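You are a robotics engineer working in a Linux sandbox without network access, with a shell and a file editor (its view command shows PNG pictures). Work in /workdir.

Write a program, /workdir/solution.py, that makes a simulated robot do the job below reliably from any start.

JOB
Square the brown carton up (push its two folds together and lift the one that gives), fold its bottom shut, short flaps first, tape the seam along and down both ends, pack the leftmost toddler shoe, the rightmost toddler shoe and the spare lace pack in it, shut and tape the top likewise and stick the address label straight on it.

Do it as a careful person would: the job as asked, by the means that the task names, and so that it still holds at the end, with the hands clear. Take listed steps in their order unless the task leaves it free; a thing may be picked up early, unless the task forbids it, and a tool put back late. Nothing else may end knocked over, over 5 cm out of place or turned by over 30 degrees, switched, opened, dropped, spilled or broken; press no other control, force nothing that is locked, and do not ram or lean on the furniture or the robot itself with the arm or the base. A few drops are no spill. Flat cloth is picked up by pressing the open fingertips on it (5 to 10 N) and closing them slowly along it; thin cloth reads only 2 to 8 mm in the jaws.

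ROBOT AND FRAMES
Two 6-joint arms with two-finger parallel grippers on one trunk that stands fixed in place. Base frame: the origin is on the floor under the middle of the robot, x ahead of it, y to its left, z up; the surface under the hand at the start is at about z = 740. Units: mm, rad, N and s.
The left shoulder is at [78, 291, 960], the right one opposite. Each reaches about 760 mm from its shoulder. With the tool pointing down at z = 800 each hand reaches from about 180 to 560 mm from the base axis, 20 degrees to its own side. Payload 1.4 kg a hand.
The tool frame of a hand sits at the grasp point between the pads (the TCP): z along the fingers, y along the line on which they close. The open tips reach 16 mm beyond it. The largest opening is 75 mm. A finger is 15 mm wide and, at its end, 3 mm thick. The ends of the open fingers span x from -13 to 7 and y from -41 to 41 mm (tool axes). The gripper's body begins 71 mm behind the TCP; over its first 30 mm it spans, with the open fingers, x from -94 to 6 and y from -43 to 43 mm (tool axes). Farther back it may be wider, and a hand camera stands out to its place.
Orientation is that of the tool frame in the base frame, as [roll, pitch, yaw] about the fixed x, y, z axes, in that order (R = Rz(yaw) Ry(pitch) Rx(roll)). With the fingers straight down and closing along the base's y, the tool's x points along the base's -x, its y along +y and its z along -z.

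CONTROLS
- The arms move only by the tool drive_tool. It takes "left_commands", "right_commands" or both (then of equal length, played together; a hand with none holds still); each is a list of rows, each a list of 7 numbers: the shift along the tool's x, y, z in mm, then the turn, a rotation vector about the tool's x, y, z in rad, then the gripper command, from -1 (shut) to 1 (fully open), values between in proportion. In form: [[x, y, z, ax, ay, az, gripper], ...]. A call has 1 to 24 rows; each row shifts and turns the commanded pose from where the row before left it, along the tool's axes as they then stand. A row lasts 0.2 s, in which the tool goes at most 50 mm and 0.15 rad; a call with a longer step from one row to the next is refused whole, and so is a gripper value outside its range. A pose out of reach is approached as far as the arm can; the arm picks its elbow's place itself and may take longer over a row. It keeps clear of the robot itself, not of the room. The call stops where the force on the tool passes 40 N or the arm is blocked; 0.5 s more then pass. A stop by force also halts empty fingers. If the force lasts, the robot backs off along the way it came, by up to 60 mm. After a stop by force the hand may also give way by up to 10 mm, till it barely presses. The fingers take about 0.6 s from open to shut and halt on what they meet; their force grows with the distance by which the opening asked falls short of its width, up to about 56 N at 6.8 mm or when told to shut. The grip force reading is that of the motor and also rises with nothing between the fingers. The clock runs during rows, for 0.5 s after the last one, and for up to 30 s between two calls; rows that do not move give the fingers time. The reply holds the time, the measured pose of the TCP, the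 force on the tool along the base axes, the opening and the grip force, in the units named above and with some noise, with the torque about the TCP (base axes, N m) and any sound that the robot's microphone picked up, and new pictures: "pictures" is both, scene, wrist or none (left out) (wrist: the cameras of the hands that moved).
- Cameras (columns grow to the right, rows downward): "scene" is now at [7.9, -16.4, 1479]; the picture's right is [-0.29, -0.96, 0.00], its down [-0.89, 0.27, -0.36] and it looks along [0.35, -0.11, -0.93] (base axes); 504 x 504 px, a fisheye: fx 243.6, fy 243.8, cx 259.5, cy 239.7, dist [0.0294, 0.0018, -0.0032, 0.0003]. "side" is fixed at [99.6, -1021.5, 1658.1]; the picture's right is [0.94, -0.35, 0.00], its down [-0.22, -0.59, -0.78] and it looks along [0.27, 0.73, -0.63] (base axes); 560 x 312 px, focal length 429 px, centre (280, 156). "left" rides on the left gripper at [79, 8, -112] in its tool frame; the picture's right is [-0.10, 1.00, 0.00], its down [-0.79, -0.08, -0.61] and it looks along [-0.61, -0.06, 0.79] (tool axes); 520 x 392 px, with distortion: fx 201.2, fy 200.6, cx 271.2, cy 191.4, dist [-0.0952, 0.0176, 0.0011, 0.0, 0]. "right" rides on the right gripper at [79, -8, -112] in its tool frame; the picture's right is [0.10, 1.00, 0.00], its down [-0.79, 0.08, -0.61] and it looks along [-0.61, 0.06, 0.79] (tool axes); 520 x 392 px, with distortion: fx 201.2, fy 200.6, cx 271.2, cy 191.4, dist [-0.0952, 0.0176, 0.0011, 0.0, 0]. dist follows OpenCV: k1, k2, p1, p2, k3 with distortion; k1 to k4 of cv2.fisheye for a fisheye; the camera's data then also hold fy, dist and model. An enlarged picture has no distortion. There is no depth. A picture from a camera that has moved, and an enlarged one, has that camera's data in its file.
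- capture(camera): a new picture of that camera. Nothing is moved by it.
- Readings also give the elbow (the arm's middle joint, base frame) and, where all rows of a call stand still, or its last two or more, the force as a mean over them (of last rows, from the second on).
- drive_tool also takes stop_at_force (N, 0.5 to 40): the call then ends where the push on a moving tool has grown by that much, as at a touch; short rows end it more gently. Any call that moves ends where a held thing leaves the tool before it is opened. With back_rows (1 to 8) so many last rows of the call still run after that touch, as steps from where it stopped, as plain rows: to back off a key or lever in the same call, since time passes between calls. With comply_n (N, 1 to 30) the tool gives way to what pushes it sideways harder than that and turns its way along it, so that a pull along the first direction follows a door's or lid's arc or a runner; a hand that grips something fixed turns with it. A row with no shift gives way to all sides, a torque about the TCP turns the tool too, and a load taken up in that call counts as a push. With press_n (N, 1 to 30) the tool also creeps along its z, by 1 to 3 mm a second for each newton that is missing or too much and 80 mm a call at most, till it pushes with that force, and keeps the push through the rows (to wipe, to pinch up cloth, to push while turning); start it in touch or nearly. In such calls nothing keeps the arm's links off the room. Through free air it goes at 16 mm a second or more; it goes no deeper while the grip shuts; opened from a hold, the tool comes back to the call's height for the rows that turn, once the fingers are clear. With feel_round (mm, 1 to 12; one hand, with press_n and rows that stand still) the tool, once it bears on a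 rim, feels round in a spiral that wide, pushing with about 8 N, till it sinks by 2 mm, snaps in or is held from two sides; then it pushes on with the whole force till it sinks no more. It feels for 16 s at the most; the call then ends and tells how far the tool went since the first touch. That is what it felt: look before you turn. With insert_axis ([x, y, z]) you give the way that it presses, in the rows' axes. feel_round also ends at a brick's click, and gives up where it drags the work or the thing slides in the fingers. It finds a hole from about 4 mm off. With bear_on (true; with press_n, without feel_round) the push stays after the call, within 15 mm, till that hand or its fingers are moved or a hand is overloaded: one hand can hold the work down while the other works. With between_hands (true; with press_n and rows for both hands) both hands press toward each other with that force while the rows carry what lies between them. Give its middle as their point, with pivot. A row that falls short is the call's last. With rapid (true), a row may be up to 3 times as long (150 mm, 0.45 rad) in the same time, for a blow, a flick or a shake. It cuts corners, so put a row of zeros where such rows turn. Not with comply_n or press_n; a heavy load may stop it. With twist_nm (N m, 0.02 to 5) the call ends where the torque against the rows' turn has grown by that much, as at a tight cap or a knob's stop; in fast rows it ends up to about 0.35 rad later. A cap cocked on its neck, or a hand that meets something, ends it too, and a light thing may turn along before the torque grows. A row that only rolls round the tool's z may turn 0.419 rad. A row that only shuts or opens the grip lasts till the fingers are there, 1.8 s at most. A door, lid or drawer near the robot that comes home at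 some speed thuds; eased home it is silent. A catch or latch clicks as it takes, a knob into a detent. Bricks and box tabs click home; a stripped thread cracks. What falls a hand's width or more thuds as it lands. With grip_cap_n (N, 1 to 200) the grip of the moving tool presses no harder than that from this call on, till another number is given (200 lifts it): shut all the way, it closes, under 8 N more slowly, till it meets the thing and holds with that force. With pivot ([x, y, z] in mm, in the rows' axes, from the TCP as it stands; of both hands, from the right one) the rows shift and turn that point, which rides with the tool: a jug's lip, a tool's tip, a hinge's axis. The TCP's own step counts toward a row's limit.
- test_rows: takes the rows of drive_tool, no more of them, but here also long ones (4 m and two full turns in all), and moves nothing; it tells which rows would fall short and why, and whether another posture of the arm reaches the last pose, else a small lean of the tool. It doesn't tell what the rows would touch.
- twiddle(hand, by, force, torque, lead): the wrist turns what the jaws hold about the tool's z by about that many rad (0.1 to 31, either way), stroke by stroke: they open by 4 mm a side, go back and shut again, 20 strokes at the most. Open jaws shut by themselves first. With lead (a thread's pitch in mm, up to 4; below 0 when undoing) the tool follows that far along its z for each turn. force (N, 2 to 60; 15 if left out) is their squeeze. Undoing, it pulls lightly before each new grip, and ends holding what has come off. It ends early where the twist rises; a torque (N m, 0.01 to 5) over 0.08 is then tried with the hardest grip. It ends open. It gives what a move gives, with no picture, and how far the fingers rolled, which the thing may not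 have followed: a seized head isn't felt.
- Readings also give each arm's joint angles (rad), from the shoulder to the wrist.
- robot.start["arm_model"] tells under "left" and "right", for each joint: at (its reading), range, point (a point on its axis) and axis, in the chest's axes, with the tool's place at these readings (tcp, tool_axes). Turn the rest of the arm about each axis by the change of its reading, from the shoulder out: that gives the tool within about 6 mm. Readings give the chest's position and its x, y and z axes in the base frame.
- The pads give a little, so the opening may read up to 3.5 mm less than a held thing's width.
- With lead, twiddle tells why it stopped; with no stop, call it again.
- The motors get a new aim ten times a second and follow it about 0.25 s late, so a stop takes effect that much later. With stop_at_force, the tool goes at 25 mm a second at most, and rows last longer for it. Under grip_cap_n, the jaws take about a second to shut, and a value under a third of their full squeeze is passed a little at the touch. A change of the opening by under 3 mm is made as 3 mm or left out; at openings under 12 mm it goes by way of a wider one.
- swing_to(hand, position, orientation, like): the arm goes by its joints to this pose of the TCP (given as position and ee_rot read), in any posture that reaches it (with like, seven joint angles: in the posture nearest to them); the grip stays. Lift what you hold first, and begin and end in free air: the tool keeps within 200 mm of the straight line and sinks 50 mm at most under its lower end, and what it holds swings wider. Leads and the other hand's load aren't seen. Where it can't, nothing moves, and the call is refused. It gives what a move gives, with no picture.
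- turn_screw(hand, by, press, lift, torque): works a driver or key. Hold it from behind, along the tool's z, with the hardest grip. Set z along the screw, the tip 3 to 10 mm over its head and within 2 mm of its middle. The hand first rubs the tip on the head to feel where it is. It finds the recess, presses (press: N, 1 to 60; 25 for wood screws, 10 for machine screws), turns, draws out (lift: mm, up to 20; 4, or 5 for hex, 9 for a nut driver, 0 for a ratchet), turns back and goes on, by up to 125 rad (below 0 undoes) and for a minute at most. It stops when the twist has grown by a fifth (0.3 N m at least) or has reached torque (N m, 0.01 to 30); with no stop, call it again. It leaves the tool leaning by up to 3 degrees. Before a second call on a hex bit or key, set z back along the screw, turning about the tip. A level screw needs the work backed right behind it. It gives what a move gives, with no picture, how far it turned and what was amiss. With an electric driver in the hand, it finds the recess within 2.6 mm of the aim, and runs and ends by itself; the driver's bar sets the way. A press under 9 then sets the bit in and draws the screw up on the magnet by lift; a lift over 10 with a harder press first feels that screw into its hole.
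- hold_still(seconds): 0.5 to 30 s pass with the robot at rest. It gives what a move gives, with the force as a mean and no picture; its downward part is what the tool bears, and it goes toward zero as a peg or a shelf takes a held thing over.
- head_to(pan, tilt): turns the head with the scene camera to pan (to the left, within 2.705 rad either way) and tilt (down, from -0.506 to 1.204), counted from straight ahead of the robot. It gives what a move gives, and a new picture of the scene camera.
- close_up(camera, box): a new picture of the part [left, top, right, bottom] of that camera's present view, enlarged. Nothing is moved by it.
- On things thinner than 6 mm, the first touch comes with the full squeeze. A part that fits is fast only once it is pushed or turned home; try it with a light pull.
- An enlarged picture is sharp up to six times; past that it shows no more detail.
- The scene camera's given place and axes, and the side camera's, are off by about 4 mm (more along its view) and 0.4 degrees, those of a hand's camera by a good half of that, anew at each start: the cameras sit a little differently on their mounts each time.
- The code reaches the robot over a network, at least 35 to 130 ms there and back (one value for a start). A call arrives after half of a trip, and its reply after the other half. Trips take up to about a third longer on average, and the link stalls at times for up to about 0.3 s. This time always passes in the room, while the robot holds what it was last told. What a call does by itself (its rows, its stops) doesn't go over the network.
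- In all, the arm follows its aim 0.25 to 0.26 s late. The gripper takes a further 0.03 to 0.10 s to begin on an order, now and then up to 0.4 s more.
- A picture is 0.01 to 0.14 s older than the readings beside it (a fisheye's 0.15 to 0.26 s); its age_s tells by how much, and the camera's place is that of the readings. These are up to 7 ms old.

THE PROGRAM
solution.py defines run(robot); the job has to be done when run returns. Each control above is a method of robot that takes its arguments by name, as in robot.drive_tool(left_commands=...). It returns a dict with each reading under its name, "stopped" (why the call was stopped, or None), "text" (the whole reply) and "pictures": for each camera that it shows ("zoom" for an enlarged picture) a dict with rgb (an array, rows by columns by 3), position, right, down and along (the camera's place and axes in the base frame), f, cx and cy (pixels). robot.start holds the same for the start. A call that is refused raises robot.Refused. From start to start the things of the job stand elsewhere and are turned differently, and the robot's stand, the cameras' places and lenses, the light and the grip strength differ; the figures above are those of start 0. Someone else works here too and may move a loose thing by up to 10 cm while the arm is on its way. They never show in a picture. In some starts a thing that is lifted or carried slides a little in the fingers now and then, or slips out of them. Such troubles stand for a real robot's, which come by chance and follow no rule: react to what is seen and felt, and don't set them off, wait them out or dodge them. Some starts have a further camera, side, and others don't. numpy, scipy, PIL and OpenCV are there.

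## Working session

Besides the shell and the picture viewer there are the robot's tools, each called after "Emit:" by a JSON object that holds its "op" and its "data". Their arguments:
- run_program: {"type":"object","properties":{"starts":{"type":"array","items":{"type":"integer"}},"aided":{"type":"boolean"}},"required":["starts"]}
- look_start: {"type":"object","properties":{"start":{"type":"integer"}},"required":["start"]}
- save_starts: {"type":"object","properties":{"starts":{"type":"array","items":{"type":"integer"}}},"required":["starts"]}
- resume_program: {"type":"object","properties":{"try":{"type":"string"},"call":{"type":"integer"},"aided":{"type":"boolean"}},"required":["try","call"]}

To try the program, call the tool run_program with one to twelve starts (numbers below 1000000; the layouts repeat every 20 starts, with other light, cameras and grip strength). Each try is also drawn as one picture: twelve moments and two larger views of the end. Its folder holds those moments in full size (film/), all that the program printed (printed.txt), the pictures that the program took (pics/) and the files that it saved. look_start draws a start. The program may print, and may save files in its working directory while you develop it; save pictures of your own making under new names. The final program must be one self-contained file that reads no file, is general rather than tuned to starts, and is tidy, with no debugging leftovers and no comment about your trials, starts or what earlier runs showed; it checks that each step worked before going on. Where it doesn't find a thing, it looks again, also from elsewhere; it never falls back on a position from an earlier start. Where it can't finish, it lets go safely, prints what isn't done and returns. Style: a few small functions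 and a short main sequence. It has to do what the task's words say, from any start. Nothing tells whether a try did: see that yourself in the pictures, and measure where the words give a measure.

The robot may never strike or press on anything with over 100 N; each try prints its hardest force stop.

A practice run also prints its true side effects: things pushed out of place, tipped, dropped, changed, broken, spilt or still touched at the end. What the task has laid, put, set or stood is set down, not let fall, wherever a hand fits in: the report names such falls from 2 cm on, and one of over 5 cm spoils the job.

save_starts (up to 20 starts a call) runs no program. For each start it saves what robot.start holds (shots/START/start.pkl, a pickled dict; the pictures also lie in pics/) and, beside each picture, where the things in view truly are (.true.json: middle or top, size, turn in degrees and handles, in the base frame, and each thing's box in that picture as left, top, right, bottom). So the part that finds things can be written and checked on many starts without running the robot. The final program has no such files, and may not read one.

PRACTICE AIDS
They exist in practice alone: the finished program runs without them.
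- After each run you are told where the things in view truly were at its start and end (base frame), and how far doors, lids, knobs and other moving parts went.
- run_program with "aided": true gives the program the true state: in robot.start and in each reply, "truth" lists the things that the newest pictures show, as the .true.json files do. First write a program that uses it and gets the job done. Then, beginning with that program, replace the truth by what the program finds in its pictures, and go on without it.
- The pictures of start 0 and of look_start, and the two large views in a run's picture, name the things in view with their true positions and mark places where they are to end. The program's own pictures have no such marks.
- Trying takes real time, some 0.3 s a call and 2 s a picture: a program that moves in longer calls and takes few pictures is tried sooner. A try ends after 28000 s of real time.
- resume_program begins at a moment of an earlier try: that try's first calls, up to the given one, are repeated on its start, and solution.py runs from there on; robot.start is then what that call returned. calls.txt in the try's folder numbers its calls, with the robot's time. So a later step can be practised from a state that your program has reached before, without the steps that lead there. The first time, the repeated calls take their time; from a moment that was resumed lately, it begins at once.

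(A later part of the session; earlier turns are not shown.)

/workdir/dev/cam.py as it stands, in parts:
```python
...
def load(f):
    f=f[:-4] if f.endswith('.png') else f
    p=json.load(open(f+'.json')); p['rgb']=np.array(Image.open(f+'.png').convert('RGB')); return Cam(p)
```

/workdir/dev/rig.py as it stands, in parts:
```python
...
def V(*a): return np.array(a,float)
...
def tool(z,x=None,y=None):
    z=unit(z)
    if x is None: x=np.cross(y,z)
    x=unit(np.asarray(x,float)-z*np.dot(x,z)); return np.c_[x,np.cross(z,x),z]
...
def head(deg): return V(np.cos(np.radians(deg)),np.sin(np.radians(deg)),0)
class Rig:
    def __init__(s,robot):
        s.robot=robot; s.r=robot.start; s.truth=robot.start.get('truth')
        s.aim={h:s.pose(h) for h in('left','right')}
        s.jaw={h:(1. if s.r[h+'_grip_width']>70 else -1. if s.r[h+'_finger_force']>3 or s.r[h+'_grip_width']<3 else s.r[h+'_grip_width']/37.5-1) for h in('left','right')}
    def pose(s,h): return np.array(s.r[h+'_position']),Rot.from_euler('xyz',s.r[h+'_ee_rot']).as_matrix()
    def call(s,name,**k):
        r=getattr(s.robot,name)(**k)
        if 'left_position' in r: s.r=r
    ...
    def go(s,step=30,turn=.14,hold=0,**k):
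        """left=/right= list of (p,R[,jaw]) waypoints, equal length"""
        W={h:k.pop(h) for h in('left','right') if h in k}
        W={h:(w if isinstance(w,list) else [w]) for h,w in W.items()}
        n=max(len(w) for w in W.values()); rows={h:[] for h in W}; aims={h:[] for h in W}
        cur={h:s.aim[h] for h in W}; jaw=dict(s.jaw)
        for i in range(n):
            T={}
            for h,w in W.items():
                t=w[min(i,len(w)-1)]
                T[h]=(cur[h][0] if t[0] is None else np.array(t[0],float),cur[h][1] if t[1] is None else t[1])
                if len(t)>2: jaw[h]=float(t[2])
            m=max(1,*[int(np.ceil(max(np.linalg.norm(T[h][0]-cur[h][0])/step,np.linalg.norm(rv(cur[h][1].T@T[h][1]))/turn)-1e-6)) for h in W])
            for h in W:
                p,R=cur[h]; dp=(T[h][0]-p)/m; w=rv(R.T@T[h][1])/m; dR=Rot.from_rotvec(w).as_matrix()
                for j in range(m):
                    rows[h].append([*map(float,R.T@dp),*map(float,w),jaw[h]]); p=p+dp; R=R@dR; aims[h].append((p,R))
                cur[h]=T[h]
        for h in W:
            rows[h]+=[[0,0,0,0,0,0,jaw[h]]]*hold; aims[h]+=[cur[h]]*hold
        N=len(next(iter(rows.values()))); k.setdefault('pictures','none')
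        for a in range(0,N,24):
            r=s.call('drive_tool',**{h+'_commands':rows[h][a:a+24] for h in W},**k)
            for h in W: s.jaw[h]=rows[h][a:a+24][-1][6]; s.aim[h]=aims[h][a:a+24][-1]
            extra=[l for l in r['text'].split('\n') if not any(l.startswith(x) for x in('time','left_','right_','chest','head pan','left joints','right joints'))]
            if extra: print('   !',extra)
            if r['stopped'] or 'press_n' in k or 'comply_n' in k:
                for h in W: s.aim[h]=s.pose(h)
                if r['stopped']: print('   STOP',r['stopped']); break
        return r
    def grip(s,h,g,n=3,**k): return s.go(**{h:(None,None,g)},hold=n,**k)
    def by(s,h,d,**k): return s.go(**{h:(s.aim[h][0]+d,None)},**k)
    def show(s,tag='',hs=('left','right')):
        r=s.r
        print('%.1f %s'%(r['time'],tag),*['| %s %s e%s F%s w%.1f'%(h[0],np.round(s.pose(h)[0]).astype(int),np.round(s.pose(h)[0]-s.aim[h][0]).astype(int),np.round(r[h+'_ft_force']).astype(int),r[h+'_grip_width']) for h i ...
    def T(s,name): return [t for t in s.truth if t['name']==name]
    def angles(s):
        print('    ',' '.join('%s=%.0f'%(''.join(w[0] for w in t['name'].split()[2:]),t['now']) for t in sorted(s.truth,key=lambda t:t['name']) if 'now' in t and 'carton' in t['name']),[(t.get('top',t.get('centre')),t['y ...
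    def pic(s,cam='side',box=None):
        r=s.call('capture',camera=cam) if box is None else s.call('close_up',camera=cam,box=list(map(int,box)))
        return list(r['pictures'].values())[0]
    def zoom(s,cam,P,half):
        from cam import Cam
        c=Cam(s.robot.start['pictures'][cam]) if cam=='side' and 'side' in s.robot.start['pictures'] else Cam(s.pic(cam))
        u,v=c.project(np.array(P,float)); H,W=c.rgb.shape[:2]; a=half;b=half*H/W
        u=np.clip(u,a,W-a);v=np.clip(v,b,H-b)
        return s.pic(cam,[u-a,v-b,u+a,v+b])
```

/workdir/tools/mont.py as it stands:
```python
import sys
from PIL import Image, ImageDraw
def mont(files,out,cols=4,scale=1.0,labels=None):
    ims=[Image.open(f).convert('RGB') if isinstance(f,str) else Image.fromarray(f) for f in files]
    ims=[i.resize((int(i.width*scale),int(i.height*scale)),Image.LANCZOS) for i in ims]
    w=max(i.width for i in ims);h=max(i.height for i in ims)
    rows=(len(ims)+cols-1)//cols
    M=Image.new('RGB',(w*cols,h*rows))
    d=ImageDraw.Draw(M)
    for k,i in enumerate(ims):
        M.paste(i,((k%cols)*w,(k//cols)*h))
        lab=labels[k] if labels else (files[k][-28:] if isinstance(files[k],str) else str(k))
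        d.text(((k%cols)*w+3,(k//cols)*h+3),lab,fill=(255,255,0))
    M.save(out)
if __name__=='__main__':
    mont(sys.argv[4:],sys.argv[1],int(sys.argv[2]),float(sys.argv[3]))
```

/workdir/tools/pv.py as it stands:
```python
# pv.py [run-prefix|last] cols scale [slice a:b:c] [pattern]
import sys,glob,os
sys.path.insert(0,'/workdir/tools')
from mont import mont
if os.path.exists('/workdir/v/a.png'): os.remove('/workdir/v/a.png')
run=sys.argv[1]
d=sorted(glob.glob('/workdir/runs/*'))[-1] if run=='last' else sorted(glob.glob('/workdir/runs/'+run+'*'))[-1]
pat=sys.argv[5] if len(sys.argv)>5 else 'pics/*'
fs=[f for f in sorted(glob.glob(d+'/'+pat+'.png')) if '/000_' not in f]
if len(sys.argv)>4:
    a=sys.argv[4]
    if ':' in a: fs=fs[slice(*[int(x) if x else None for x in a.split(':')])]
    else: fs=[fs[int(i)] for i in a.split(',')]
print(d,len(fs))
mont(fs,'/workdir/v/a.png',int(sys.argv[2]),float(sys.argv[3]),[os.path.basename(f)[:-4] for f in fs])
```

Emit:
{"op": "run_program", "data": {"starts": [3], "aided": true}}

```text
start 3: the program ran to its end; ended at 37 s after 27 calls; force stops 0; side effects: shoe carton right is still touched; shoe carton left is still touched; picture: runs/004_start3/film.png
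truly, at the start (base frame, mm): brown carton middle [405.0, -44.0, 742.0], turned -102.0 degrees; toddler shoe middle [570.0, 231.0, 771.0], turned -128.0 degrees; brown carton inside top [362.0, -34.0, 828.0], turned -102.0 degrees; toddler shoe middle [501.0, 129.0, 771.0], turned -113.0 degrees; spare lace pack middle [434.0, 261.0, 754.0], turned -31.0 degrees; address label middle [673.0, 30.0, 815.0], turned -102.0 degrees; brown carton front bottom flap middle [313.0, -24.0, 742.0], turned to 0.0 degrees (shut 90.0, open 0.0); brown carton left bottom flap middle [325.0, 10.0, 749.0], turned to 0.0 degrees (shut 90.0, open 0.0); brown carton back bottom flap middle [278.0, -190.0, 752.0], turned to 0.0 degrees (shut 90.0, open 0.0); brown carton right bottom flap middle [274.0, -225.0, 745.0], turned to -0.0 degrees (shut 90.0, open 0.0); brown carton left wall middle [413.0, -9.0, 749.0], turned to 2.0 degrees (shut 90.0, open 0.0); brown carton back wall middle [370.0, -210.0, 752.0], turned to 178.0 degrees (shut 90.0, open 0.0); brown carton right wall middle [362.0, -244.0, 745.0], turned to 2.0 degrees (shut 90.0, open 0.0); brown carton left top flap middle [500.0, -28.0, 749.0], turned to 0.0 degrees (shut 90.0, open 0.0); brown carton front top flap middle [497.0, -63.0, 742.0], turned to 0.0 degrees (shut 90.0, open 0.0); brown carton back top flap middle [461.0, -229.0, 752.0], turned to 0.0 degrees (shut 90.0, open 0.0)
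truly, at the end (base frame, mm): brown carton middle [424.0, 49.0, 781.0], turned -105.0 degrees; toddler shoe middle [570.0, 231.0, 771.0], turned -128.0 degrees; brown carton inside top [389.0, 88.0, 863.0], turned -105.0 degrees; toddler shoe middle [578.0, 155.0, 771.0], turned -110.0 degrees; spare lace pack middle [434.0, 261.0, 754.0], turned -31.0 degrees; address label middle [673.0, 30.0, 815.0], turned -102.0 degrees; brown carton left wall middle [434.0, 83.0, 776.0], turned to 2.2 degrees (shut 90.0, open 0.0); brown carton right wall middle [374.0, -137.0, 852.0], turned to 2.2 degrees (shut 90.0, open 0.0); brown carton left top flap middle [520.0, 60.0, 776.0], turned to 0.2 degrees (shut 90.0, open 0.0); brown carton left bottom flap middle [347.0, 107.0, 776.0], turned to 0.0 degrees (shut 90.0, open 0.0); brown carton back wall middle [383.0, -103.0, 847.0], turned to 177.9 degrees (shut 90.0, open 0.0); brown carton right bottom flap middle [287.0, -114.0, 852.0], turned to -0.0 degrees (shut 90.0, open 0.0); brown carton front top flap middle [515.0, 24.0, 781.0], turned to -0.0 degrees (shut 90.0, open 0.0); brown carton front bottom flap middle [334.0, 73.0, 781.0], turned to -0.0 degrees (shut 90.0, open 0.0); brown carton back top flap middle [474.0, -127.0, 847.0], turned to 0.0 degrees (shut 90.0, open 0.0); brown carton back bottom flap middle [293.0, -78.0, 847.0], turned to 0.0 degrees (shut 90.0, open 0.0)
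truly, parts that move: brown carton front bottom flap turns from 90 (shut) to 0 (open) degrees: 0 at the start, 0 to 0 on the way, -0 at the end; brown carton left bottom flap turns from 90 (shut) to 0 (open) degrees: 0 at the start, 0 to 0 on the way, 0 at the end; brown carton back bottom flap turns from 90 (shut) to 0 (open) degrees: 0 at the start, 0 to 0 on the way, 0 at the end; brown carton right bottom flap turns from 90 (shut) to 0 (open) degrees: -0 at the start, -0 to -0 on the way, -0 at the end; brown carton left wall turns from 90 (shut) to 0 (open) degrees: 2 at the start, 2 to 2.2 on the way, 2.2 at the end; brown carton back wall turns from 90 (shut) to 0 (open) degrees: 178 at the start, 177.9 to 178 on the way, 177.9 at the end; brown carton right wall turns from 90 (shut) to 0 (open) degrees: 2 at the start, 2 to 2.2 on the way, 2.2 at the end; brown carton left top flap turns from 90 (shut) to 0 (open) degrees: 0 at the start, 0 to 0.2 on the way, 0.2 at the end
e tool got
9.7 touch | l [440 100 760] e[0 0 0] F[-2  0  0] w0.0 | r [ 340 -352  756] e[0 0 0] F[-3  2  1] w0.0
12.6 in | l [436  87 761] e[-1  2  1] F[-4  1  0] w0.0 | r [ 348 -331  756] e[  0 -13  -2] F[ 2 -5  0] w0.0
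     bbf=0 btf=0 bw=178 ftf=0 lbf=0 ltf=0 lw=2 rbf=-0 rw=2 [([406.0, -41.0, 742.0], -102.0, 0), ([362.0, -31.0, 828.0], -102.0, None)]
14.2 10 | l [436  89 760] e[0 4 0] F[-3  3  0] w0.0 | r [ 347 -322  776] e[-2 -9 -8] F[ 1 -3 -3] w0.0
     bbf=0 btf=0 bw=178 fbf=0 ftf=0 lbf=0 ltf=0 lw=2 rbf=-0 rw=2 [([408.0, -32.0, 747.0], -102.0, 3), ([365.0, -19.0, 834.0], -102.0, None)]
15.9 20 | l [437  91 760] e[ 0  5 -1] F[-4  2  1] w0.0 | r [ 346 -317  800] e[ -5 -12 -10] F[ 2 -4 -4] w0.0
     bbf=0 btf=0 bw=178 fbf=0 ftf=0 lbf=0 ltf=0 lw=2 rbf=-0 rw=2 [([407.0, -30.0, 754.0], -103.0, 6), ([366.0, -11.0, 841.0], -103.0, None)]
18.1 35 | l [437  95 759] e[ 1 10 -1] F[-3  4  1] w0.0 | r [ 349 -306  834] e[ -6 -20 -11] F[-2 -6 -2] w0.0
     bbf=0 btf=0 bw=178 fbf=0 ftf=0 lbf=0 ltf=0 lw=2 rbf=-0 rw=2 [([408.0, -24.0, 764.0], -103.0, 11), ([369.0, 2.0, 849.0], -103.0, None)]
20.4 50 | l [438  99 759] e[ 2 14 -1] F[-1  3  1] w0.0 | r [ 352 -294  860] e[-10 -38 -15] F[ -3 -11  -1] w0.0
     bbf=0 btf=0 bw=178 fbf=-0 ftf=0 lbf=0 ltf=0 lw=2 rbf=-0 rw=2 [([410.0, -18.0, 772.0], -103.0, 14), ([371.0, 13.0, 856.0], -103.0, None)]
23.2 70 | l [442 113 759] e[ 6 28 -2] F[1 7 3] w0.0 | r [ 353 -268  882] e[-19 -62 -19] F[ -4 -16   1] w0.0
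     bbf=0 btf=0 bw=178 fbf=-0 ftf=0 lbf=0 ltf=0 lw=2 rbf=-0 rw=2 [([413.0, 0.0, 778.0], -104.0, 18), ([376.0, 36.0, 861.0], -104.0, None)]
25.9 90 | l [450 147 758] e[14 62 -3] F[ 1 13  3] w0.0 | r [ 353 -222  895] e[-31 -73 -16] F[ -7 -20   5] w0.0
     btf=0 bw=178 fbf=-0 ftf=0 lbf=0 ltf=0 lw=2 rbf=-0 rtf=-0 rw=2 [([420.0, 39.0, 782.0], -105.0, 19), ([384.0, 79.0, 863.0], -105.0, None)]
28.3 105 | l [455 160 757] e[18 75 -3] F[ 3 14  5] w0.0 | r [ 349 -207  884] e[ -43 -101  -21] F[-11 -25   5] w0.0
     btf=0 bw=178 fbf=-0 ftf=-0 lbf=0 ltf=0 lw=2 rbf=-0 rtf=-0 rw=2 [([422.0, 53.0, 779.0], -106.0, 18), ([387.0, 91.0, 861.0], -106.0, None)]
31.1 rel | l [454 156 758] e[18 71 -3] F[ 2 14  4] w0.0 | r [ 356 -217  892] e[-20 -33 -13] F[ 2 -8  3] w0.0
     bbf=0 btf=0 bw=178 fbf=-0 ftf=-0 lbf=0 ltf=0 lw=2 rbf=-0 rw=2 [([424.0, 49.0, 781.0], -105.0, 19), ([389.0, 88.0, 863.0], -105.0, None)]
     bbf=0 btf=0 bw=178 fbf=-0 ftf=-0 lbf=0 ltf=0 lw=2 rbf=-0 rw=2 [([424.0, 49.0, 781.0], -105.0, 19), ([389.0, 88.0, 863.0], -105.0, None)]
```

```bash
cd /workdir; cat $(ls -d runs/* | tail -1)/printed.txt | head -20; python3 tools/pv.py last 4 0.8
```

```text
[430.67  74.14 740.  ] [-0.21 -0.98  0.  ] [ 0.98 -0.21  0.  ]
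3.0 above | l [435 102 841] e[-1  3  1] F[-7  2  1] w0.0 | r [ 335 -352  842] e[-4  4  2] F[-5  4  0] w0.0
   ! ["stopped in row 7 (left hand): the force on the tool changed by as much as was asked; the commanded pose now lies on the row's line, as far along as the tool got"]
   STOP stopped in row 7 (left hand): the force on the tool changed by as much as was asked; the commanded pose now lies on the row's line, as far along as the tool got
6.2 touch | l [440 100 760] e[0 0 0] F[1 0 2] w0.0 | r [ 335 -352  842] e[-4  4  2] F[0 0 0] w0.0
   ! ["stopped in row 8 (right hand): the force on the tool changed by as much as was asked; the commanded pose now lies on the row's line, as far along as the tool got"]
   STOP stopped in row 8 (right hand): the force on the tool changed by as much as was asked; the commanded pose now lies on the row's line, as far along as the tool got
9.7 touch | l [440 100 760] e[0 0 0] F[-2  0  0] w0.0 | r [ 340 -352  756] e[0 0 0] F[-3  2  1] w0.0
12.6 in | l [436  87 761] e[-1  2  1] F[-4  1  0] w0.0 | r [ 348 -331  756] e[  0 -13  -2] F[ 2 -5  0] w0.0
     bbf=0 btf=0 bw=178 ftf=0 lbf=0 ltf=0 lw=2 rbf=-0 rw=2 [([406.0, -41.0, 742.0], -102.0, 0), ([362.0, -31.0, 828.0], -102.0, None)]
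14.2 10 | l [436  89 760] e[0 4 0] F[-3  3  0] w0.0 | r [ 347 -322  776] e[-2 -9 -8] F[ 1 -3 -3] w0.0
     bbf=0 btf=0 bw=178 fbf=0 ftf=0 lbf=0 ltf=0 lw=2 rbf=-0 rw=2 [([408.0, -32.0, 747.0], -102.0, 3), ([365.0, -19.0, 834.0], -102.0, None)]
15.9 20 | l [437  91 760] e[ 0  5 -1] F[-4  2  1] w0.0 | r [ 346 -317  800] e[ -5 -12 -10] F[ 2 -4 -4] w0.0
     bbf=0 btf=0 bw=178 fbf=0 ftf=0 lbf=0 ltf=0 lw=2 rbf=-0 rw=2 [([407.0, -30.0, 754.0], -103.0, 6), ([366.0, -11.0, 841.0], -103.0, None)]
18.1 35 | l [437  95 759] e[ 1 10 -1] F[-3  4  1] w0.0 | r [ 349 -306  834] e[ -6 -20 -11] F[-2 -6 -2] w0.0
     bbf=0 btf=0 bw=178 fbf=0 ftf=0 lbf=0 ltf=0 lw=2 rbf=-0 rw=2 [([408.0, -24.0, 764.0], -103.0, 11), ([369.0, 2.0, 849.0], -103.0, None)]
20.4 50 | l [438  99 759] e[ 2 14 -1] F[-1  3  1] w0.0 | r [ 352 -294  860] e[-10 -38 -15] F[ -3 -11  -1] w0.0
     bbf=0 btf=0 bw=178 fbf=-0 ftf=0 lbf=0 ltf=0 lw=2 rbf=-0 rw=2 [([410.0, -18.0, 772.0], -103.0, 14), ([371.0, 13.0, 856.0], -103.0, None)]
23.2 70 | l [442 113 759] e[ 6 28 -2] F[1 7 3] w0.0 | r [ 353 -268  882] e[-19 -62 -19] F[ -4 -16   1] w0.0
     bbf=0 btf=0 bw=178 fbf=-0 ftf=0 lbf=0 ltf=0 lw=2 rbf=-0 rw=2 [([413.0, 0.0, 778.0], -104.0, 18), ([376.0, 36.0, 861.0], -104.0, None)]
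/workdir/runs/004_start3 12
```

View /workdir/v/a.png

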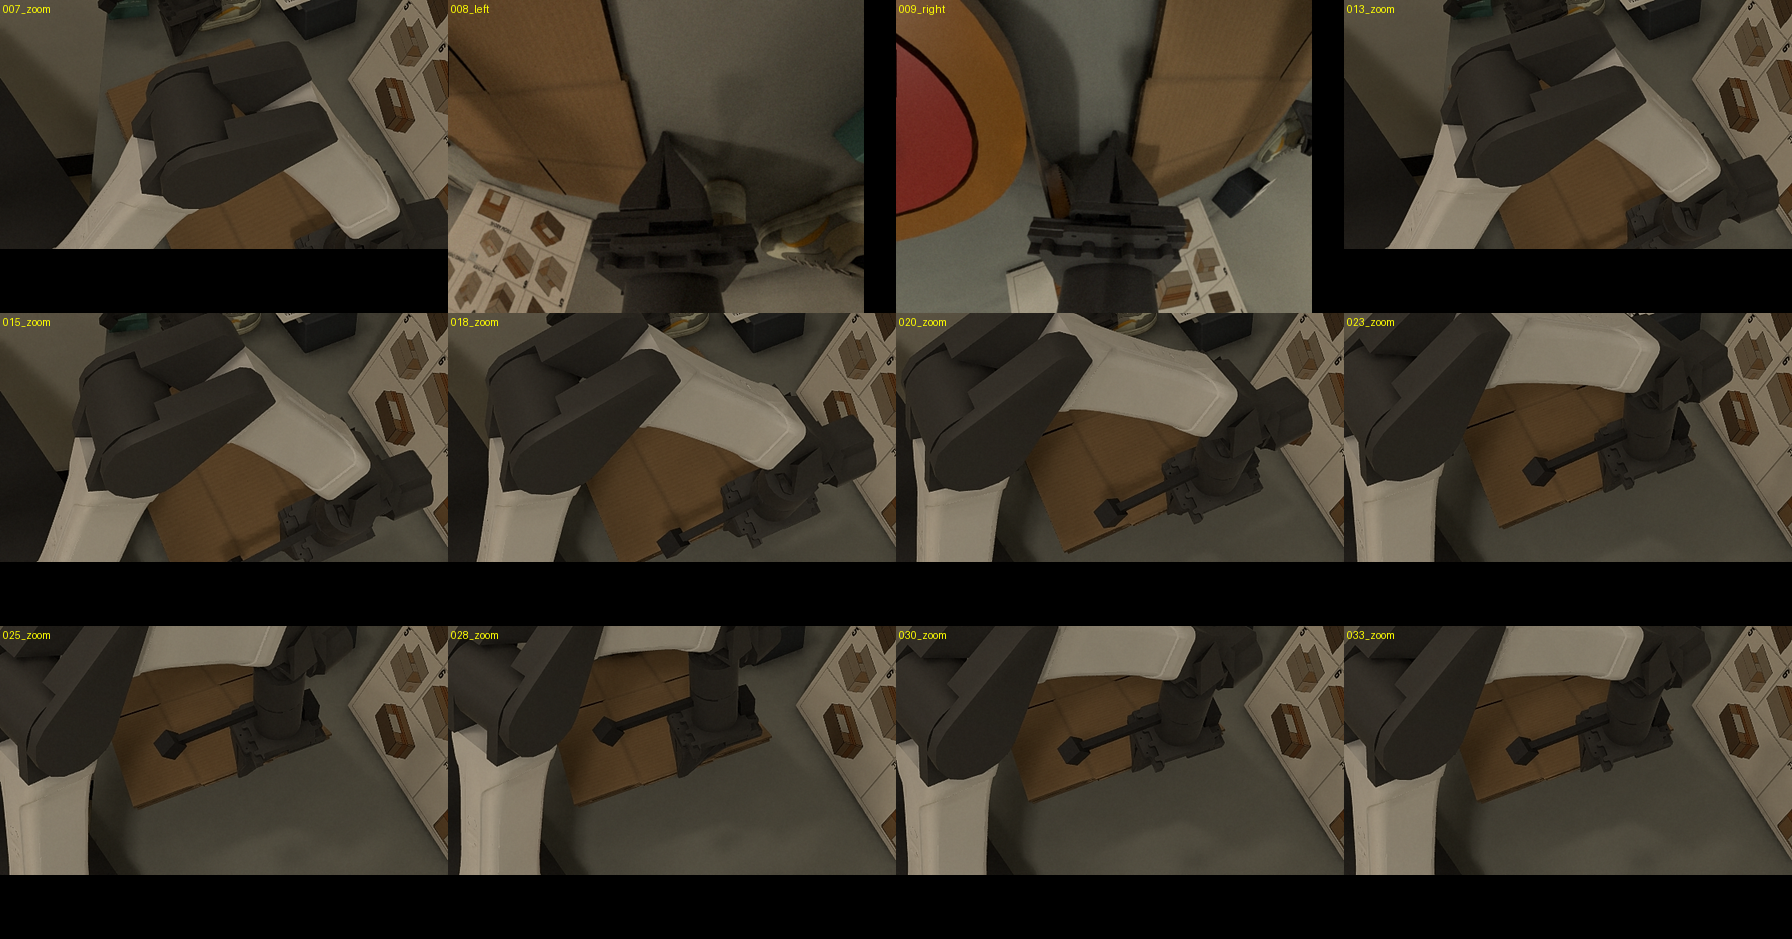

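```bash
cd /workdir
cat > solution.py <<'E'
import sys; sys.path.insert(0,'/workdir/dev')
from rig import *
def run(robot):
    g=Rig(robot)
    t=g.T('brown carton left wall')[0]; yaw=g.T('brown carton inside')[0]['yaw']
    a=head(yaw); u=np.cross(Z,a)   # a: to the right, u: away (top)
    L=V(*t['centre'])-a*85; L[2]=740   # left fold
    Rl=tool(-Z+a*.9,x=-u); Rr=tool(-Z-a*.9,x=-u)
    g.go(left=(L-a*35+Z*100,Rl,-1),right=(L+a*445+Z*100,Rr,-1)); g.show('above')
    for h in('left','right'):
        g.by(h,-Z*70); g.by(h,-Z*30,stop_at_force=6,step=4); g.show('touch')
    g.go(left=(g.aim['left'][0]+a*20,None),right=(g.aim['right'][0]-a*20,None),step=4); g.show('in'); g.angles()
    g.pic('left');g.pic('right')
    for i in range(8):
        g.go(left=(g.aim['left'][0]+a*12-Z*5,None),right=(g.aim['right'][0]-a*12-Z*5,None),step=6,hold=3); g.show(i); g.angles()
        if g.r['stopped'] or g.T('brown carton left wall')[0]['now']>15: break
    g.pic('left');g.pic('right');g.pic('scene')
E
```

```text
(no output)
```

Emit:
{"op": "run_program", "data": {"starts": [3], "aided": true}}

```text
start 3: the program ran to its end; ended at 25 s after 19 calls; force stops 0; side effects: shoe carton back is still touched; shoe carton left is still touched; parcel gun is still touched; picture: runs/005_start3/film.png
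truly, at the start (base frame, mm): brown carton middle [405.0, -44.0, 742.0], turned -102.0 degrees; toddler shoe middle [570.0, 231.0, 771.0], turned -128.0 degrees; brown carton inside top [362.0, -34.0, 828.0], turned -102.0 degrees; toddler shoe middle [501.0, 129.0, 771.0], turned -113.0 degrees; spare lace pack middle [434.0, 261.0, 754.0], turned -31.0 degrees; address label middle [673.0, 30.0, 815.0], turned -102.0 degrees; brown carton front bottom flap middle [313.0, -24.0, 742.0], turned to 0.0 degrees (shut 90.0, open 0.0); brown carton left bottom flap middle [325.0, 10.0, 749.0], turned to 0.0 degrees (shut 90.0, open 0.0); brown carton back bottom flap middle [278.0, -190.0, 752.0], turned to 0.0 degrees (shut 90.0, open 0.0); brown carton right bottom flap middle [274.0, -225.0, 745.0], turned to -0.0 degrees (shut 90.0, open 0.0); brown carton left wall middle [413.0, -9.0, 749.0], turned to 2.0 degrees (shut 90.0, open 0.0); brown carton back wall middle [370.0, -210.0, 752.0], turned to 178.0 degrees (shut 90.0, open 0.0); brown carton right wall middle [362.0, -244.0, 745.0], turned to 2.0 degrees (shut 90.0, open 0.0); brown carton left top flap middle [500.0, -28.0, 749.0], turned to 0.0 degrees (shut 90.0, open 0.0); brown carton front top flap middle [497.0, -63.0, 742.0], turned to 0.0 degrees (shut 90.0, open 0.0); brown carton back top flap middle [461.0, -229.0, 752.0], turned to 0.0 degrees (shut 90.0, open 0.0)
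truly, at the end (base frame, mm): brown carton middle [404.0, -56.0, 744.0], turned -102.0 degrees; toddler shoe middle [570.0, 231.0, 771.0], turned -128.0 degrees; brown carton inside top [360.0, -48.0, 831.0], turned -102.0 degrees; toddler shoe middle [501.0, 130.0, 771.0], turned -114.0 degrees; spare lace pack middle [434.0, 261.0, 754.0], turned -31.0 degrees; address label middle [673.0, 30.0, 815.0], turned -102.0 degrees; brown carton right wall middle [361.0, -257.0, 743.0], turned to 2.0 degrees (shut 90.0, open 0.0); brown carton left wall middle [411.0, -22.0, 751.0], turned to 2.0 degrees (shut 90.0, open 0.0); brown carton back wall middle [368.0, -222.0, 751.0], turned to 178.0 degrees (shut 90.0, open 0.0); brown carton left top flap middle [499.0, -41.0, 751.0], turned to 0.0 degrees (shut 90.0, open 0.0); brown carton back top flap middle [460.0, -242.0, 751.0], turned to 0.0 degrees (shut 90.0, open 0.0); brown carton front top flap middle [495.0, -76.0, 744.0], turned to 0.0 degrees (shut 90.0, open 0.0); brown carton right bottom flap middle [273.0, -238.0, 743.0], turned to -0.0 degrees (shut 90.0, open 0.0); brown carton left bottom flap middle [323.0, -3.0, 751.0], turned to 0.0 degrees (shut 90.0, open 0.0); brown carton back bottom flap middle [276.0, -202.0, 750.0], turned to 0.4 degrees (shut 90.0, open 0.0); brown carton front bottom flap middle [312.0, -36.0, 744.0], turned to 0.0 degrees (shut 90.0, open 0.0)
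truly, parts that move: brown carton front bottom flap turns from 90 (shut) to 0 (open) degrees: 0 at the start, 0 to 0 on the way, 0 at the end; brown carton left bottom flap turns from 90 (shut) to 0 (open) degrees: 0 at the start, 0 to 0 on the way, 0 at the end; brown carton back bottom flap turns from 90 (shut) to 0 (open) degrees: 0 at the start, 0 to 0.4 on the way, 0.4 at the end; brown carton right bottom flap turns from 90 (shut) to 0 (open) degrees: -0 at the start, -0 to -0 on the way, -0 at the end; brown carton left wall turns from 90 (shut) to 0 (open) degrees: 2 at the start, 2 to 2 on the way, 2 at the end; brown carton back wall turns from 90 (shut) to 0 (open) degrees: 178 at the start, 178 to 178 on the way, 178 at the end; brown carton right wall turns from 90 (shut) to 0 (open) degrees: 2 at the start, 2 to 2 on the way, 2 at the end; brown carton left top flap turns from 90 (shut) to 0 (open) degrees: 0 at the start, 0 to 0 on the way, 0 at the end
 row's line, as far along as the tool got"]
   STOP stopped in row 5 (right hand): the force on the tool changed by as much as was asked; the commanded pose now lies on the row's line, as far along as the tool got
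8.3 touch | l [442 100 780] e[0 0 0] F[0 0 0] w0.0 | r [ 345 -357  774] e[0 0 0] F[0 0 0] w0.0
10.0 in | l [437  82 779] e[ 0  0 -2] F[ 6  0 -2] w0.0 | r [ 348 -341  770] e[-1 -4 -4] F[ 3 -3 -1] w0.0
     btf=0 bw=178 fbf=0 ftf=0 lbf=0 ltf=0 lw=2 rbf=-0 rw=2 [([405.0, -44.0, 742.0], -102.0, 0), ([362.0, -34.0, 828.0], -102.0, None)]
12.1 0 | l [436  70 777] e[1 1 1] F[4 1 0] w0.0 | r [ 351 -333  768] e[-1 -8 -1] F[ 2 -6  1] w0.0
     btf=0 bw=178 fbf=0 ftf=0 lbf=0 ltf=0 lw=2 rbf=-0 rw=2 [([405.0, -44.0, 742.0], -102.0, 0), ([362.0, -34.0, 828.0], -102.0, None)]
13.9 1 | l [436  57 776] e[ 4 -1  6] F[2 0 1] w0.0 | r [ 354 -322  768] e[ 0 -8  4] F[ 2 -5  4] w0.0
     bbf=0 btf=0 bw=178 fbf=0 ftf=0 lbf=0 ltf=0 lw=2 rbf=-0 rw=2 [([405.0, -44.0, 742.0], -102.0, 0), ([362.0, -34.0, 828.0], -102.0, None)]
15.7 2 | l [434  46 773] e[4 0 7] F[0 0 2] w0.0 | r [ 359 -310  768] e[ 2 -8  9] F[ 1 -6  7] w0.0
     bbf=0 btf=0 bw=178 fbf=0 ftf=0 lbf=0 ltf=0 lw=2 rbf=-0 rw=2 [([405.0, -44.0, 742.0], -102.0, 0), ([362.0, -34.0, 828.0], -102.0, None)]
17.5 3 | l [433  36 769] e[5 2 9] F[-2  2  3] w0.0 | r [ 362 -300  767] e[ 3 -9 13] F[ 0 -7 10] w0.0
     bbf=0 btf=0 bw=178 fbf=0 ftf=0 lbf=0 ltf=0 lw=2 rbf=-0 rw=2 [([405.0, -44.0, 742.0], -102.0, 0), ([361.0, -35.0, 828.0], -102.0, None)]
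19.4 4 | l [432  24 769] e[ 7  2 13] F[-2  3  3] w0.0 | r [ 365 -284  766] e[ 3 -5 17] F[ 0 -4 12] w0.0
     bbf=0 btf=0 bw=178 fbf=0 ftf=0 lbf=0 ltf=0 lw=2 rbf=-0 rw=2 [([404.0, -55.0, 742.0], -102.0, 0), ([361.0, -45.0, 828.0], -102.0, None)]
21.2 5 | l [431  16 769] e[ 8  6 18] F[-3  6  6] w0.0 | r [ 368 -277  765] e[  3 -10  21] F[-3 -8 14] w0.0
     bbf=0 btf=0 bw=178 fbf=0 ftf=0 lbf=0 ltf=0 lw=2 rbf=-0 rw=2 [([404.0, -57.0, 742.0], -102.0, 0), ([360.0, -47.0, 828.0], -102.0, None)]
23.0 6 | l [431   7 769] e[11  9 24] F[-3  7 10] w0.0 | r [ 370 -272  764] e[  3 -17  25] F[ -3 -13  16] w0.0
     bbf=0 btf=0 bw=178 fbf=0 ftf=0 lbf=0 ltf=0 lw=2 rbf=-0 rw=2 [([404.0, -56.0, 742.0], -102.0, 0), ([360.0, -47.0, 829.0], -102.0, None)]
24.9 7 | l [430  -4 772] e[13  8 31] F[-4  9 10] w0.0 | r [ 375 -261  763] e[  5 -18  29] F[ -4 -15  19] w0.0
     bbf=0 btf=0 bw=178 fbf=0 ftf=0 lbf=0 ltf=0 lw=2 rbf=-0 rw=2 [([404.0, -56.0, 744.0], -102.0, 1), ([360.0, -48.0, 831.0], -102.0, None)]
```

```bash
cd /workdir; ls runs dev tools
cat > solution.py <<'E'
import sys; sys.path.insert(0,'/workdir/dev')
from rig import *
def run(robot):
    g=Rig(robot)
    t=g.T('brown carton left wall')[0]; yaw=g.T('brown carton inside')[0]['yaw']
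    a=head(yaw); u=np.cross(Z,a)   # a: to the right, u: away (top)
    L=V(*t['centre'])-a*85; L[2]=740   # left fold
    Rl=tool(-Z+a*.6,x=-u); Rr=tool(-Z-a*.6,x=-u)
    g.go(left=(L-a*30+Z*100,Rl,-1),right=(L+a*440+Z*100,Rr,-1)); g.show('above')
    g.go(left=(L-a*30+Z*8,Rl,-1),right=(L+a*440+Z*8,Rr,-1),step=12); g.show('down')
    g.go(left=(g.aim['left'][0]+a*20,None),right=(g.aim['right'][0]-a*20,None),step=4); g.show('in'); g.angles()
    g.pic('left');g.pic('right')
    for i in range(10):
        g.go(left=(g.aim['left'][0]+a*12,None),right=(g.aim['right'][0]-a*12,None),step=6,hold=3); g.show(i); g.angles()
        if g.r['stopped'] or g.T('brown carton left wall')[0]['now']>15: break
    g.pic('left');g.pic('right')
E
```

```text
dev:
__pycache__
cam.py
d0.py
kin.py
rig.py

runs:
002_start0
003_start0
004_start3
005_start3

tools:
mont.py
pv.py
```

Emit:
{"op": "run_program", "data": {"starts": [3], "aided": true}}

```text
start 3: the program ran to its end; ended at 22 s after 16 calls; force stops 1, the hardest at 41 N; side effects: shoe carton is still touched; shoe carton back is still touched; shoe carton left is still touched; picture: runs/006_start3/film.png
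truly, at the start (base frame, mm): brown carton middle [405.0, -44.0, 742.0], turned -102.0 degrees; toddler shoe middle [570.0, 231.0, 771.0], turned -128.0 degrees; brown carton inside top [362.0, -34.0, 828.0], turned -102.0 degrees; toddler shoe middle [501.0, 129.0, 771.0], turned -113.0 degrees; spare lace pack middle [434.0, 261.0, 754.0], turned -31.0 degrees; address label middle [673.0, 30.0, 815.0], turned -102.0 degrees; brown carton front bottom flap middle [313.0, -24.0, 742.0], turned to 0.0 degrees (shut 90.0, open 0.0); brown carton left bottom flap middle [325.0, 10.0, 749.0], turned to 0.0 degrees (shut 90.0, open 0.0); brown carton back bottom flap middle [278.0, -190.0, 752.0], turned to 0.0 degrees (shut 90.0, open 0.0); brown carton right bottom flap middle [274.0, -225.0, 745.0], turned to -0.0 degrees (shut 90.0, open 0.0); brown carton left wall middle [413.0, -9.0, 749.0], turned to 2.0 degrees (shut 90.0, open 0.0); brown carton back wall middle [370.0, -210.0, 752.0], turned to 178.0 degrees (shut 90.0, open 0.0); brown carton right wall middle [362.0, -244.0, 745.0], turned to 2.0 degrees (shut 90.0, open 0.0); brown carton left top flap middle [500.0, -28.0, 749.0], turned to 0.0 degrees (shut 90.0, open 0.0); brown carton front top flap middle [497.0, -63.0, 742.0], turned to 0.0 degrees (shut 90.0, open 0.0); brown carton back top flap middle [461.0, -229.0, 752.0], turned to 0.0 degrees (shut 90.0, open 0.0)
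truly, at the end (base frame, mm): brown carton middle [407.0, -37.0, 742.0], turned -102.0 degrees; toddler shoe middle [570.0, 231.0, 771.0], turned -128.0 degrees; brown carton inside top [364.0, -27.0, 829.0], turned -102.0 degrees; toddler shoe middle [501.0, 130.0, 771.0], turned -114.0 degrees; spare lace pack middle [434.0, 261.0, 754.0], turned -31.0 degrees; address label middle [673.0, 30.0, 815.0], turned -102.0 degrees; brown carton left wall middle [414.0, -2.0, 749.0], turned to 2.0 degrees (shut 90.0, open 0.0); brown carton right wall middle [365.0, -237.0, 745.0], turned to 2.0 degrees (shut 90.0, open 0.0); brown carton left top flap middle [502.0, -21.0, 749.0], turned to 0.0 degrees (shut 90.0, open 0.0); brown carton back wall middle [372.0, -203.0, 752.0], turned to 178.0 degrees (shut 90.0, open 0.0); brown carton left bottom flap middle [326.0, 16.0, 749.0], turned to 0.0 degrees (shut 90.0, open 0.0); brown carton right bottom flap middle [277.0, -219.0, 745.0], turned to -0.0 degrees (shut 90.0, open 0.0); brown carton front top flap middle [499.0, -56.0, 742.0], turned to 0.0 degrees (shut 90.0, open 0.0); brown carton back top flap middle [464.0, -222.0, 752.0], turned to 0.0 degrees (shut 90.0, open 0.0); brown carton front bottom flap middle [315.0, -17.0, 742.0], turned to 0.0 degrees (shut 90.0, open 0.0); brown carton back bottom flap middle [280.0, -184.0, 752.0], turned to 0.0 degrees (shut 90.0, open 0.0)
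truly, parts that move: brown carton front bottom flap turns from 90 (shut) to 0 (open) degrees: 0 at the start, 0 to 0 on the way, 0 at the end; brown carton left bottom flap turns from 90 (shut) to 0 (open) degrees: 0 at the start, 0 to 0 on the way, 0 at the end; brown carton back bottom flap turns from 90 (shut) to 0 (open) degrees: 0 at the start, 0 to 0 on the way, 0 at the end; brown carton right bottom flap turns from 90 (shut) to 0 (open) degrees: -0 at the start, -0 to -0 on the way, -0 at the end; brown carton left wall turns from 90 (shut) to 0 (open) degrees: 2 at the start, 2 to 2 on the way, 2 at the end; brown carton back wall turns from 90 (shut) to 0 (open) degrees: 178 at the start, 178 to 178 on the way, 178 at the end; brown carton right wall turns from 90 (shut) to 0 (open) degrees: 2 at the start, 2 to 2 on the way, 2 at the end; brown carton left top flap turns from 90 (shut) to 0 (open) degrees: 0 at the start, 0 to 0 on the way, 0 at the end
   7] F[ 1 -8  6] w0.0
     bbf=0 btf=0 bw=178 ftf=0 lbf=0 ltf=0 lw=2 rbf=-0 rw=2 [([405.0, -44.0, 742.0], -102.0, 0), ([362.0, -34.0, 828.0], -102.0, None)]
10.4 1 | l [440  84 760] e[12 24 12] F[-1  9  8] w0.0 | r [ 354 -335  754] e[  5 -22   7] F[  0 -11   9] w0.0
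     bbf=0 btf=0 bw=178 ftf=0 lbf=0 ltf=0 lw=2 rbf=-0 rw=2 [([405.0, -43.0, 742.0], -102.0, 0), ([362.0, -34.0, 828.0], -102.0, None)]
12.0 2 | l [440  80 760] e[15 32 12] F[ 1 12  8] w0.0 | r [ 355 -331  754] e[  4 -30   7] F[  0 -14  11] w0.0
     bbf=0 btf=0 bw=178 ftf=0 lbf=0 ltf=0 lw=2 rbf=-0 rw=2 [([406.0, -40.0, 742.0], -102.0, 0), ([362.0, -31.0, 829.0], -102.0, None)]
13.6 3 | l [439  79 760] e[16 42 12] F[-2 14 11] w0.0 | r [ 355 -330  755] e[  2 -40   7] F[ -3 -17  12] w0.0
     bbf=0 btf=0 bw=178 ftf=0 lbf=0 ltf=0 lw=2 rbf=-0 rw=2 [([406.0, -40.0, 742.0], -102.0, 0), ([362.0, -31.0, 829.0], -102.0, None)]
15.3 4 | l [439  78 760] e[18 53 12] F[ 1 17 13] w0.0 | r [ 356 -328  755] e[  0 -50   7] F[ -2 -19  16] w0.0
     bbf=0 btf=0 bw=178 ftf=0 lbf=0 ltf=0 lw=2 rbf=-0 rw=2 [([406.0, -40.0, 742.0], -102.0, 0), ([362.0, -31.0, 829.0], -102.0, None)]
16.9 5 | l [438  76 759] e[20 63 11] F[-1 19 14] w0.0 | r [ 356 -327  755] e[ -2 -61   7] F[ -5 -22  18] w0.0
     bbf=0 btf=0 bw=178 fbf=0 ftf=0 lbf=0 ltf=0 lw=2 rbf=-0 rw=2 [([406.0, -40.0, 742.0], -102.0, 0), ([362.0, -31.0, 828.0], -102.0, None)]
18.5 6 | l [438  75 759] e[23 74 11] F[-3 21 13] w0.0 | r [ 356 -326  755] e[ -5 -71   7] F[ -4 -24  19] w0.0
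     bbf=0 btf=0 bw=178 fbf=0 ftf=0 lbf=0 ltf=0 lw=2 rbf=-0 rw=2 [([406.0, -40.0, 742.0], -102.0, 0), ([362.0, -31.0, 828.0], -102.0, None)]
20.2 7 | l [438  74 759] e[25 84 11] F[-2 22 14] w0.0 | r [ 356 -324  755] e[ -7 -82   7] F[ -4 -26  23] w0.0
     bbf=0 btf=0 bw=178 fbf=0 ftf=0 lbf=0 ltf=0 lw=2 rbf=-0 rw=2 [([406.0, -40.0, 742.0], -102.0, 0), ([362.0, -30.0, 829.0], -102.0, None)]
   ! ['stops so far: 1, the hardest at 41 N', 'stopped in row 4 (right hand): the force on the tool passed its limit at 41 N (the readings are from after the stop); the commanded pose is now the measured one']
   STOP stopped in row 4 (right hand): the force on the tool passed its limit at 41 N (the readings are from after the stop); the commanded pose is now the measured one
21.4 8 | l [440  85 759] e[0 0 0] F[3 2 2] w0.0 | r [ 354 -331  757] e[0 0 0] F[ 0 -1  0] w0.0
     btf=0 bw=178 fbf=0 ftf=0 lbf=0 ltf=0 lw=2 rbf=-0 rw=2 [([407.0, -34.0, 742.0], -102.0, 0), ([364.0, -25.0, 828.0], -102.0, None)]
```

```bash
cd /workdir
cat > dev/kin.py <<'E'
import numpy as np
from scipy.spatial.transform import Rotation as Rot
LO=np.array([-2.58309,-1.53589,0.03491,-1.53589,0.03491,-2.05949]); HI=np.array([3.01942,2.05949,3.05433,1.53589,3.10669,2.05949])
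SIDE={'left':1,'right':-1}
L1,L2,L3=264.,np.hypot(245,60),74.; B2=np.arctan2(60,245)
def Rx(a): c,s=np.cos(a),np.sin(a); return np.array([[1,0,0],[0,c,-s],[0,s,c]])
def Ry(a): c,s=np.cos(a),np.sin(a); return np.array([[c,0,s],[0,1,0],[-s,0,c]])
def Rz(a): c,s=np.cos(a),np.sin(a); return np.array([[c,-s,0],[s,c,0],[0,0,1]])
DOWN=np.diag([-1.,1,-1]); TIP=np.array([44,0,166.3])
def fk(h,q,full=False):
    k=SIDE[h]; A=Rz(-k*q[0]); b=np.array([60,300.*k,960])
    p2=b+A@[20,0,0]; p3=p2+A@Ry(q[1])@[0,0,L1]; s=q[1]+q[2]-np.pi/2
    p4=p3+A@Ry(s)@[245,0,60]; R4=A@Ry(s+q[3]-np.pi/2); w=p4+R4@[0,0,-L3]
    R5=R4@Rx(k*(q[4]-np.pi/2)); R=R5@Rz(k*q[5])@DOWN; p=w+R@TIP
    if not full: return p,R
    P=np.array([b,p2,p3,p4,w,w]); ax=np.array([[0,0,-k],A[:,1],A[:,1],A[:,1],k*R4[:,0],k*R5[:,2]])
    return p,R,P,ax
def ik(h,p,R):
    k=SIDE[h]; w=p-R@TIP-np.array([60,300.*k,960]); yaw=np.arctan2(w[1],w[0])
    M=Rz(-yaw)@R@DOWN   # = Ry(s) Rx(b) Rz(c)
    b=np.arcsin(np.clip(-M[1,2],-1,1)); s=np.arctan2(M[0,2],M[2,2]); c=np.arctan2(M[1,0],M[1,1])
    r=np.hypot(w[0],w[1])-20+L3*np.sin(s); z=w[2]+L3*np.cos(s); d=np.hypot(r,z)
    if d>L1+L2-1e-6 or d<20: return None
    q2=np.arctan2(r,z)-np.arccos((L1*L1+d*d-L2*L2)/(2*L1*d))
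    q3=np.pi-np.arccos((L1*L1+L2*L2-d*d)/(2*L1*L2))+B2
    return np.array([-k*yaw,q2,q3,(s-q2-q3+np.pi+np.pi)%(2*np.pi)-np.pi,k*b+np.pi/2,k*c])
def margin(q): return -1. if q is None else float(np.min(np.minimum(q-LO,HI-q)))
def jac(h,q,at=None):
    p,R,P,ax=fk(h,q,True); p=p if at is None else at
    return np.r_[np.cross(ax,p-P).T/1000,ax.T]
KP=np.array([80,80,80,10,10,10.])
def pushed(h,p,R,F,at=None):
    """command that makes the tool at (p,R) push with F (N) at point at"""
    q=ik(h,p,R); return fk(h,q+jac(h,q,at)[:3].T@F/KP)
E
python3 - <<'E'
import pickle,sys,numpy as np,time
sys.path.insert(0,'dev');from kin import *
np.set_printoptions(precision=3,suppress=True,linewidth=160)
for i in (0,5,9):
  s=pickle.load(open(f'shots/{i}/start.pkl','rb'))
  for h in ('left','right'):
    q=np.array(s[h+'_joint angles'])[[0,1,3,4,5,6]]
    p,R=fk(h,q); print(p-s[h+'_position'],Rot.from_matrix(R).as_euler('xyz')-s[h+'_ee_rot'],ik(h,p,R)-q)
for h,q,p,e in(('right',[-0.257,0.23,2.119,0.963,2.068,1.916],[311.1,-409.8,849.1],[-3.14,0.52,1.01]),):
    P,R=fk(h,np.array(q));print(P-p,Rot.from_matrix(R).as_euler('xyz'),e,ik(h,P,R))
E
python3 - <<'E'
s=open('/workdir/dev/rig.py').read()
s=s.replace("class Rig:","from kin import *\nclass Rig:")
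s=s.replace("""            extra=[""","""            s.log()
            extra=[""")
s=s.replace("if extra: print('   !',extra)","if extra and not r['stopped']: print('   !',extra)")
s=s.replace("print('   STOP',r['stopped'])","print('   STOP',r['stopped'][:90])")
s=s.replace("    def grip(s","""    def q(s,h): return np.array(s.r[h+'_joint angles'])[[0,1,3,4,5,6]]
    def log(s):
        with open('log.jsonl','a') as f: f.write(json.dumps({'aim':{h:[a[0].tolist(),a[1].tolist()] for h,a in s.aim.items()},**{k:v for k,v in s.r.items() if k not in('pictures','text')}},default=str)+'\\n')
    def grip(s""")
open('/workdir/dev/rig.py','w').write(s)
E
cat > solution.py <<'E'
import sys; sys.path.insert(0,'/workdir/dev')
from rig import *
def run(robot):
    g=Rig(robot)
    t=g.T('brown carton left wall')[0]; yaw=g.T('brown carton inside')[0]['yaw']
    a=head(yaw); u=np.cross(Z,a)   # a: to the right, u: away (top)
    L=V(*t['centre'])-a*85; L[2]=740   # left fold
    Rl=tool(-Z+a*.6,x=-u); Rr=tool(-Z-a*.6,x=-u)
    g.go(left=(L-a*30+Z*100,Rl,-1),right=(L+a*440+Z*100,Rr,-1))
    g.go(left=(L-a*30+Z*10,Rl,-1),right=(L+a*440+Z*10,Rr,-1),step=12)
    g.go(left=(L-a*2+Z*12,None),right=(L+a*412+Z*12,None),step=4,hold=2); g.show('in')
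    pl,pr=g.pose('left')[0],g.pose('right')[0]
    g.zoom('left',pl,50); g.zoom('right',pr,50)
    def ang(): print('    ',[(t['now'],t['centre']) for t in g.T('brown carton right wall')+g.T('brown carton left wall')])
    g.pic('scene')
    for F,up in ((5,0),(10,0),(10,15),(15,15),(20,15),(25,15),(28,15),(28,30)):
        g.go(left=pushed('left',pl,Rl,a*F-Z*2),right=pushed('right',pr+Z*up,Rr,-a*F+Z*(up>0)),step=6,hold=3); g.show((F,up)); ang()
        if g.r['stopped']: break
    g.zoom('left',g.pose('left')[0],50); g.zoom('right',g.pose('right')[0],50)
E
```

```text
[ 0.381 -0.002  0.07 ] [ 0.     0.001 -0.   ] [ 0.  0.  0. -0.  0.  0.]
[-0.001 -0.395  0.1  ] [0.001 0.001 0.001] [-0.  0. -0.  0.  0. -0.]
[-0.186  0.401 -0.04 ] [-0.    -0.001 -0.001] [ 0. -0.  0. -0.  0.  0.]
[0.236 0.152 0.108] [-0.001  0.001 -0.001] [-0. -0. -0.  0.  0. -0.]
[ 0.177  0.058 -0.139] [-0.  0.  0.] [ 0. -0.  0. -0.  0.  0.]
[0.457 0.12  0.211] [0.    0.002 0.   ] [ 0.  0.  0. -0.  0.  0.]
[-0.128 -0.545 -0.275] [-3.141  0.523  1.012] [-3.14, 0.52, 1.01] [-0.257  0.23   2.119  0.963  2.068  1.916]
```

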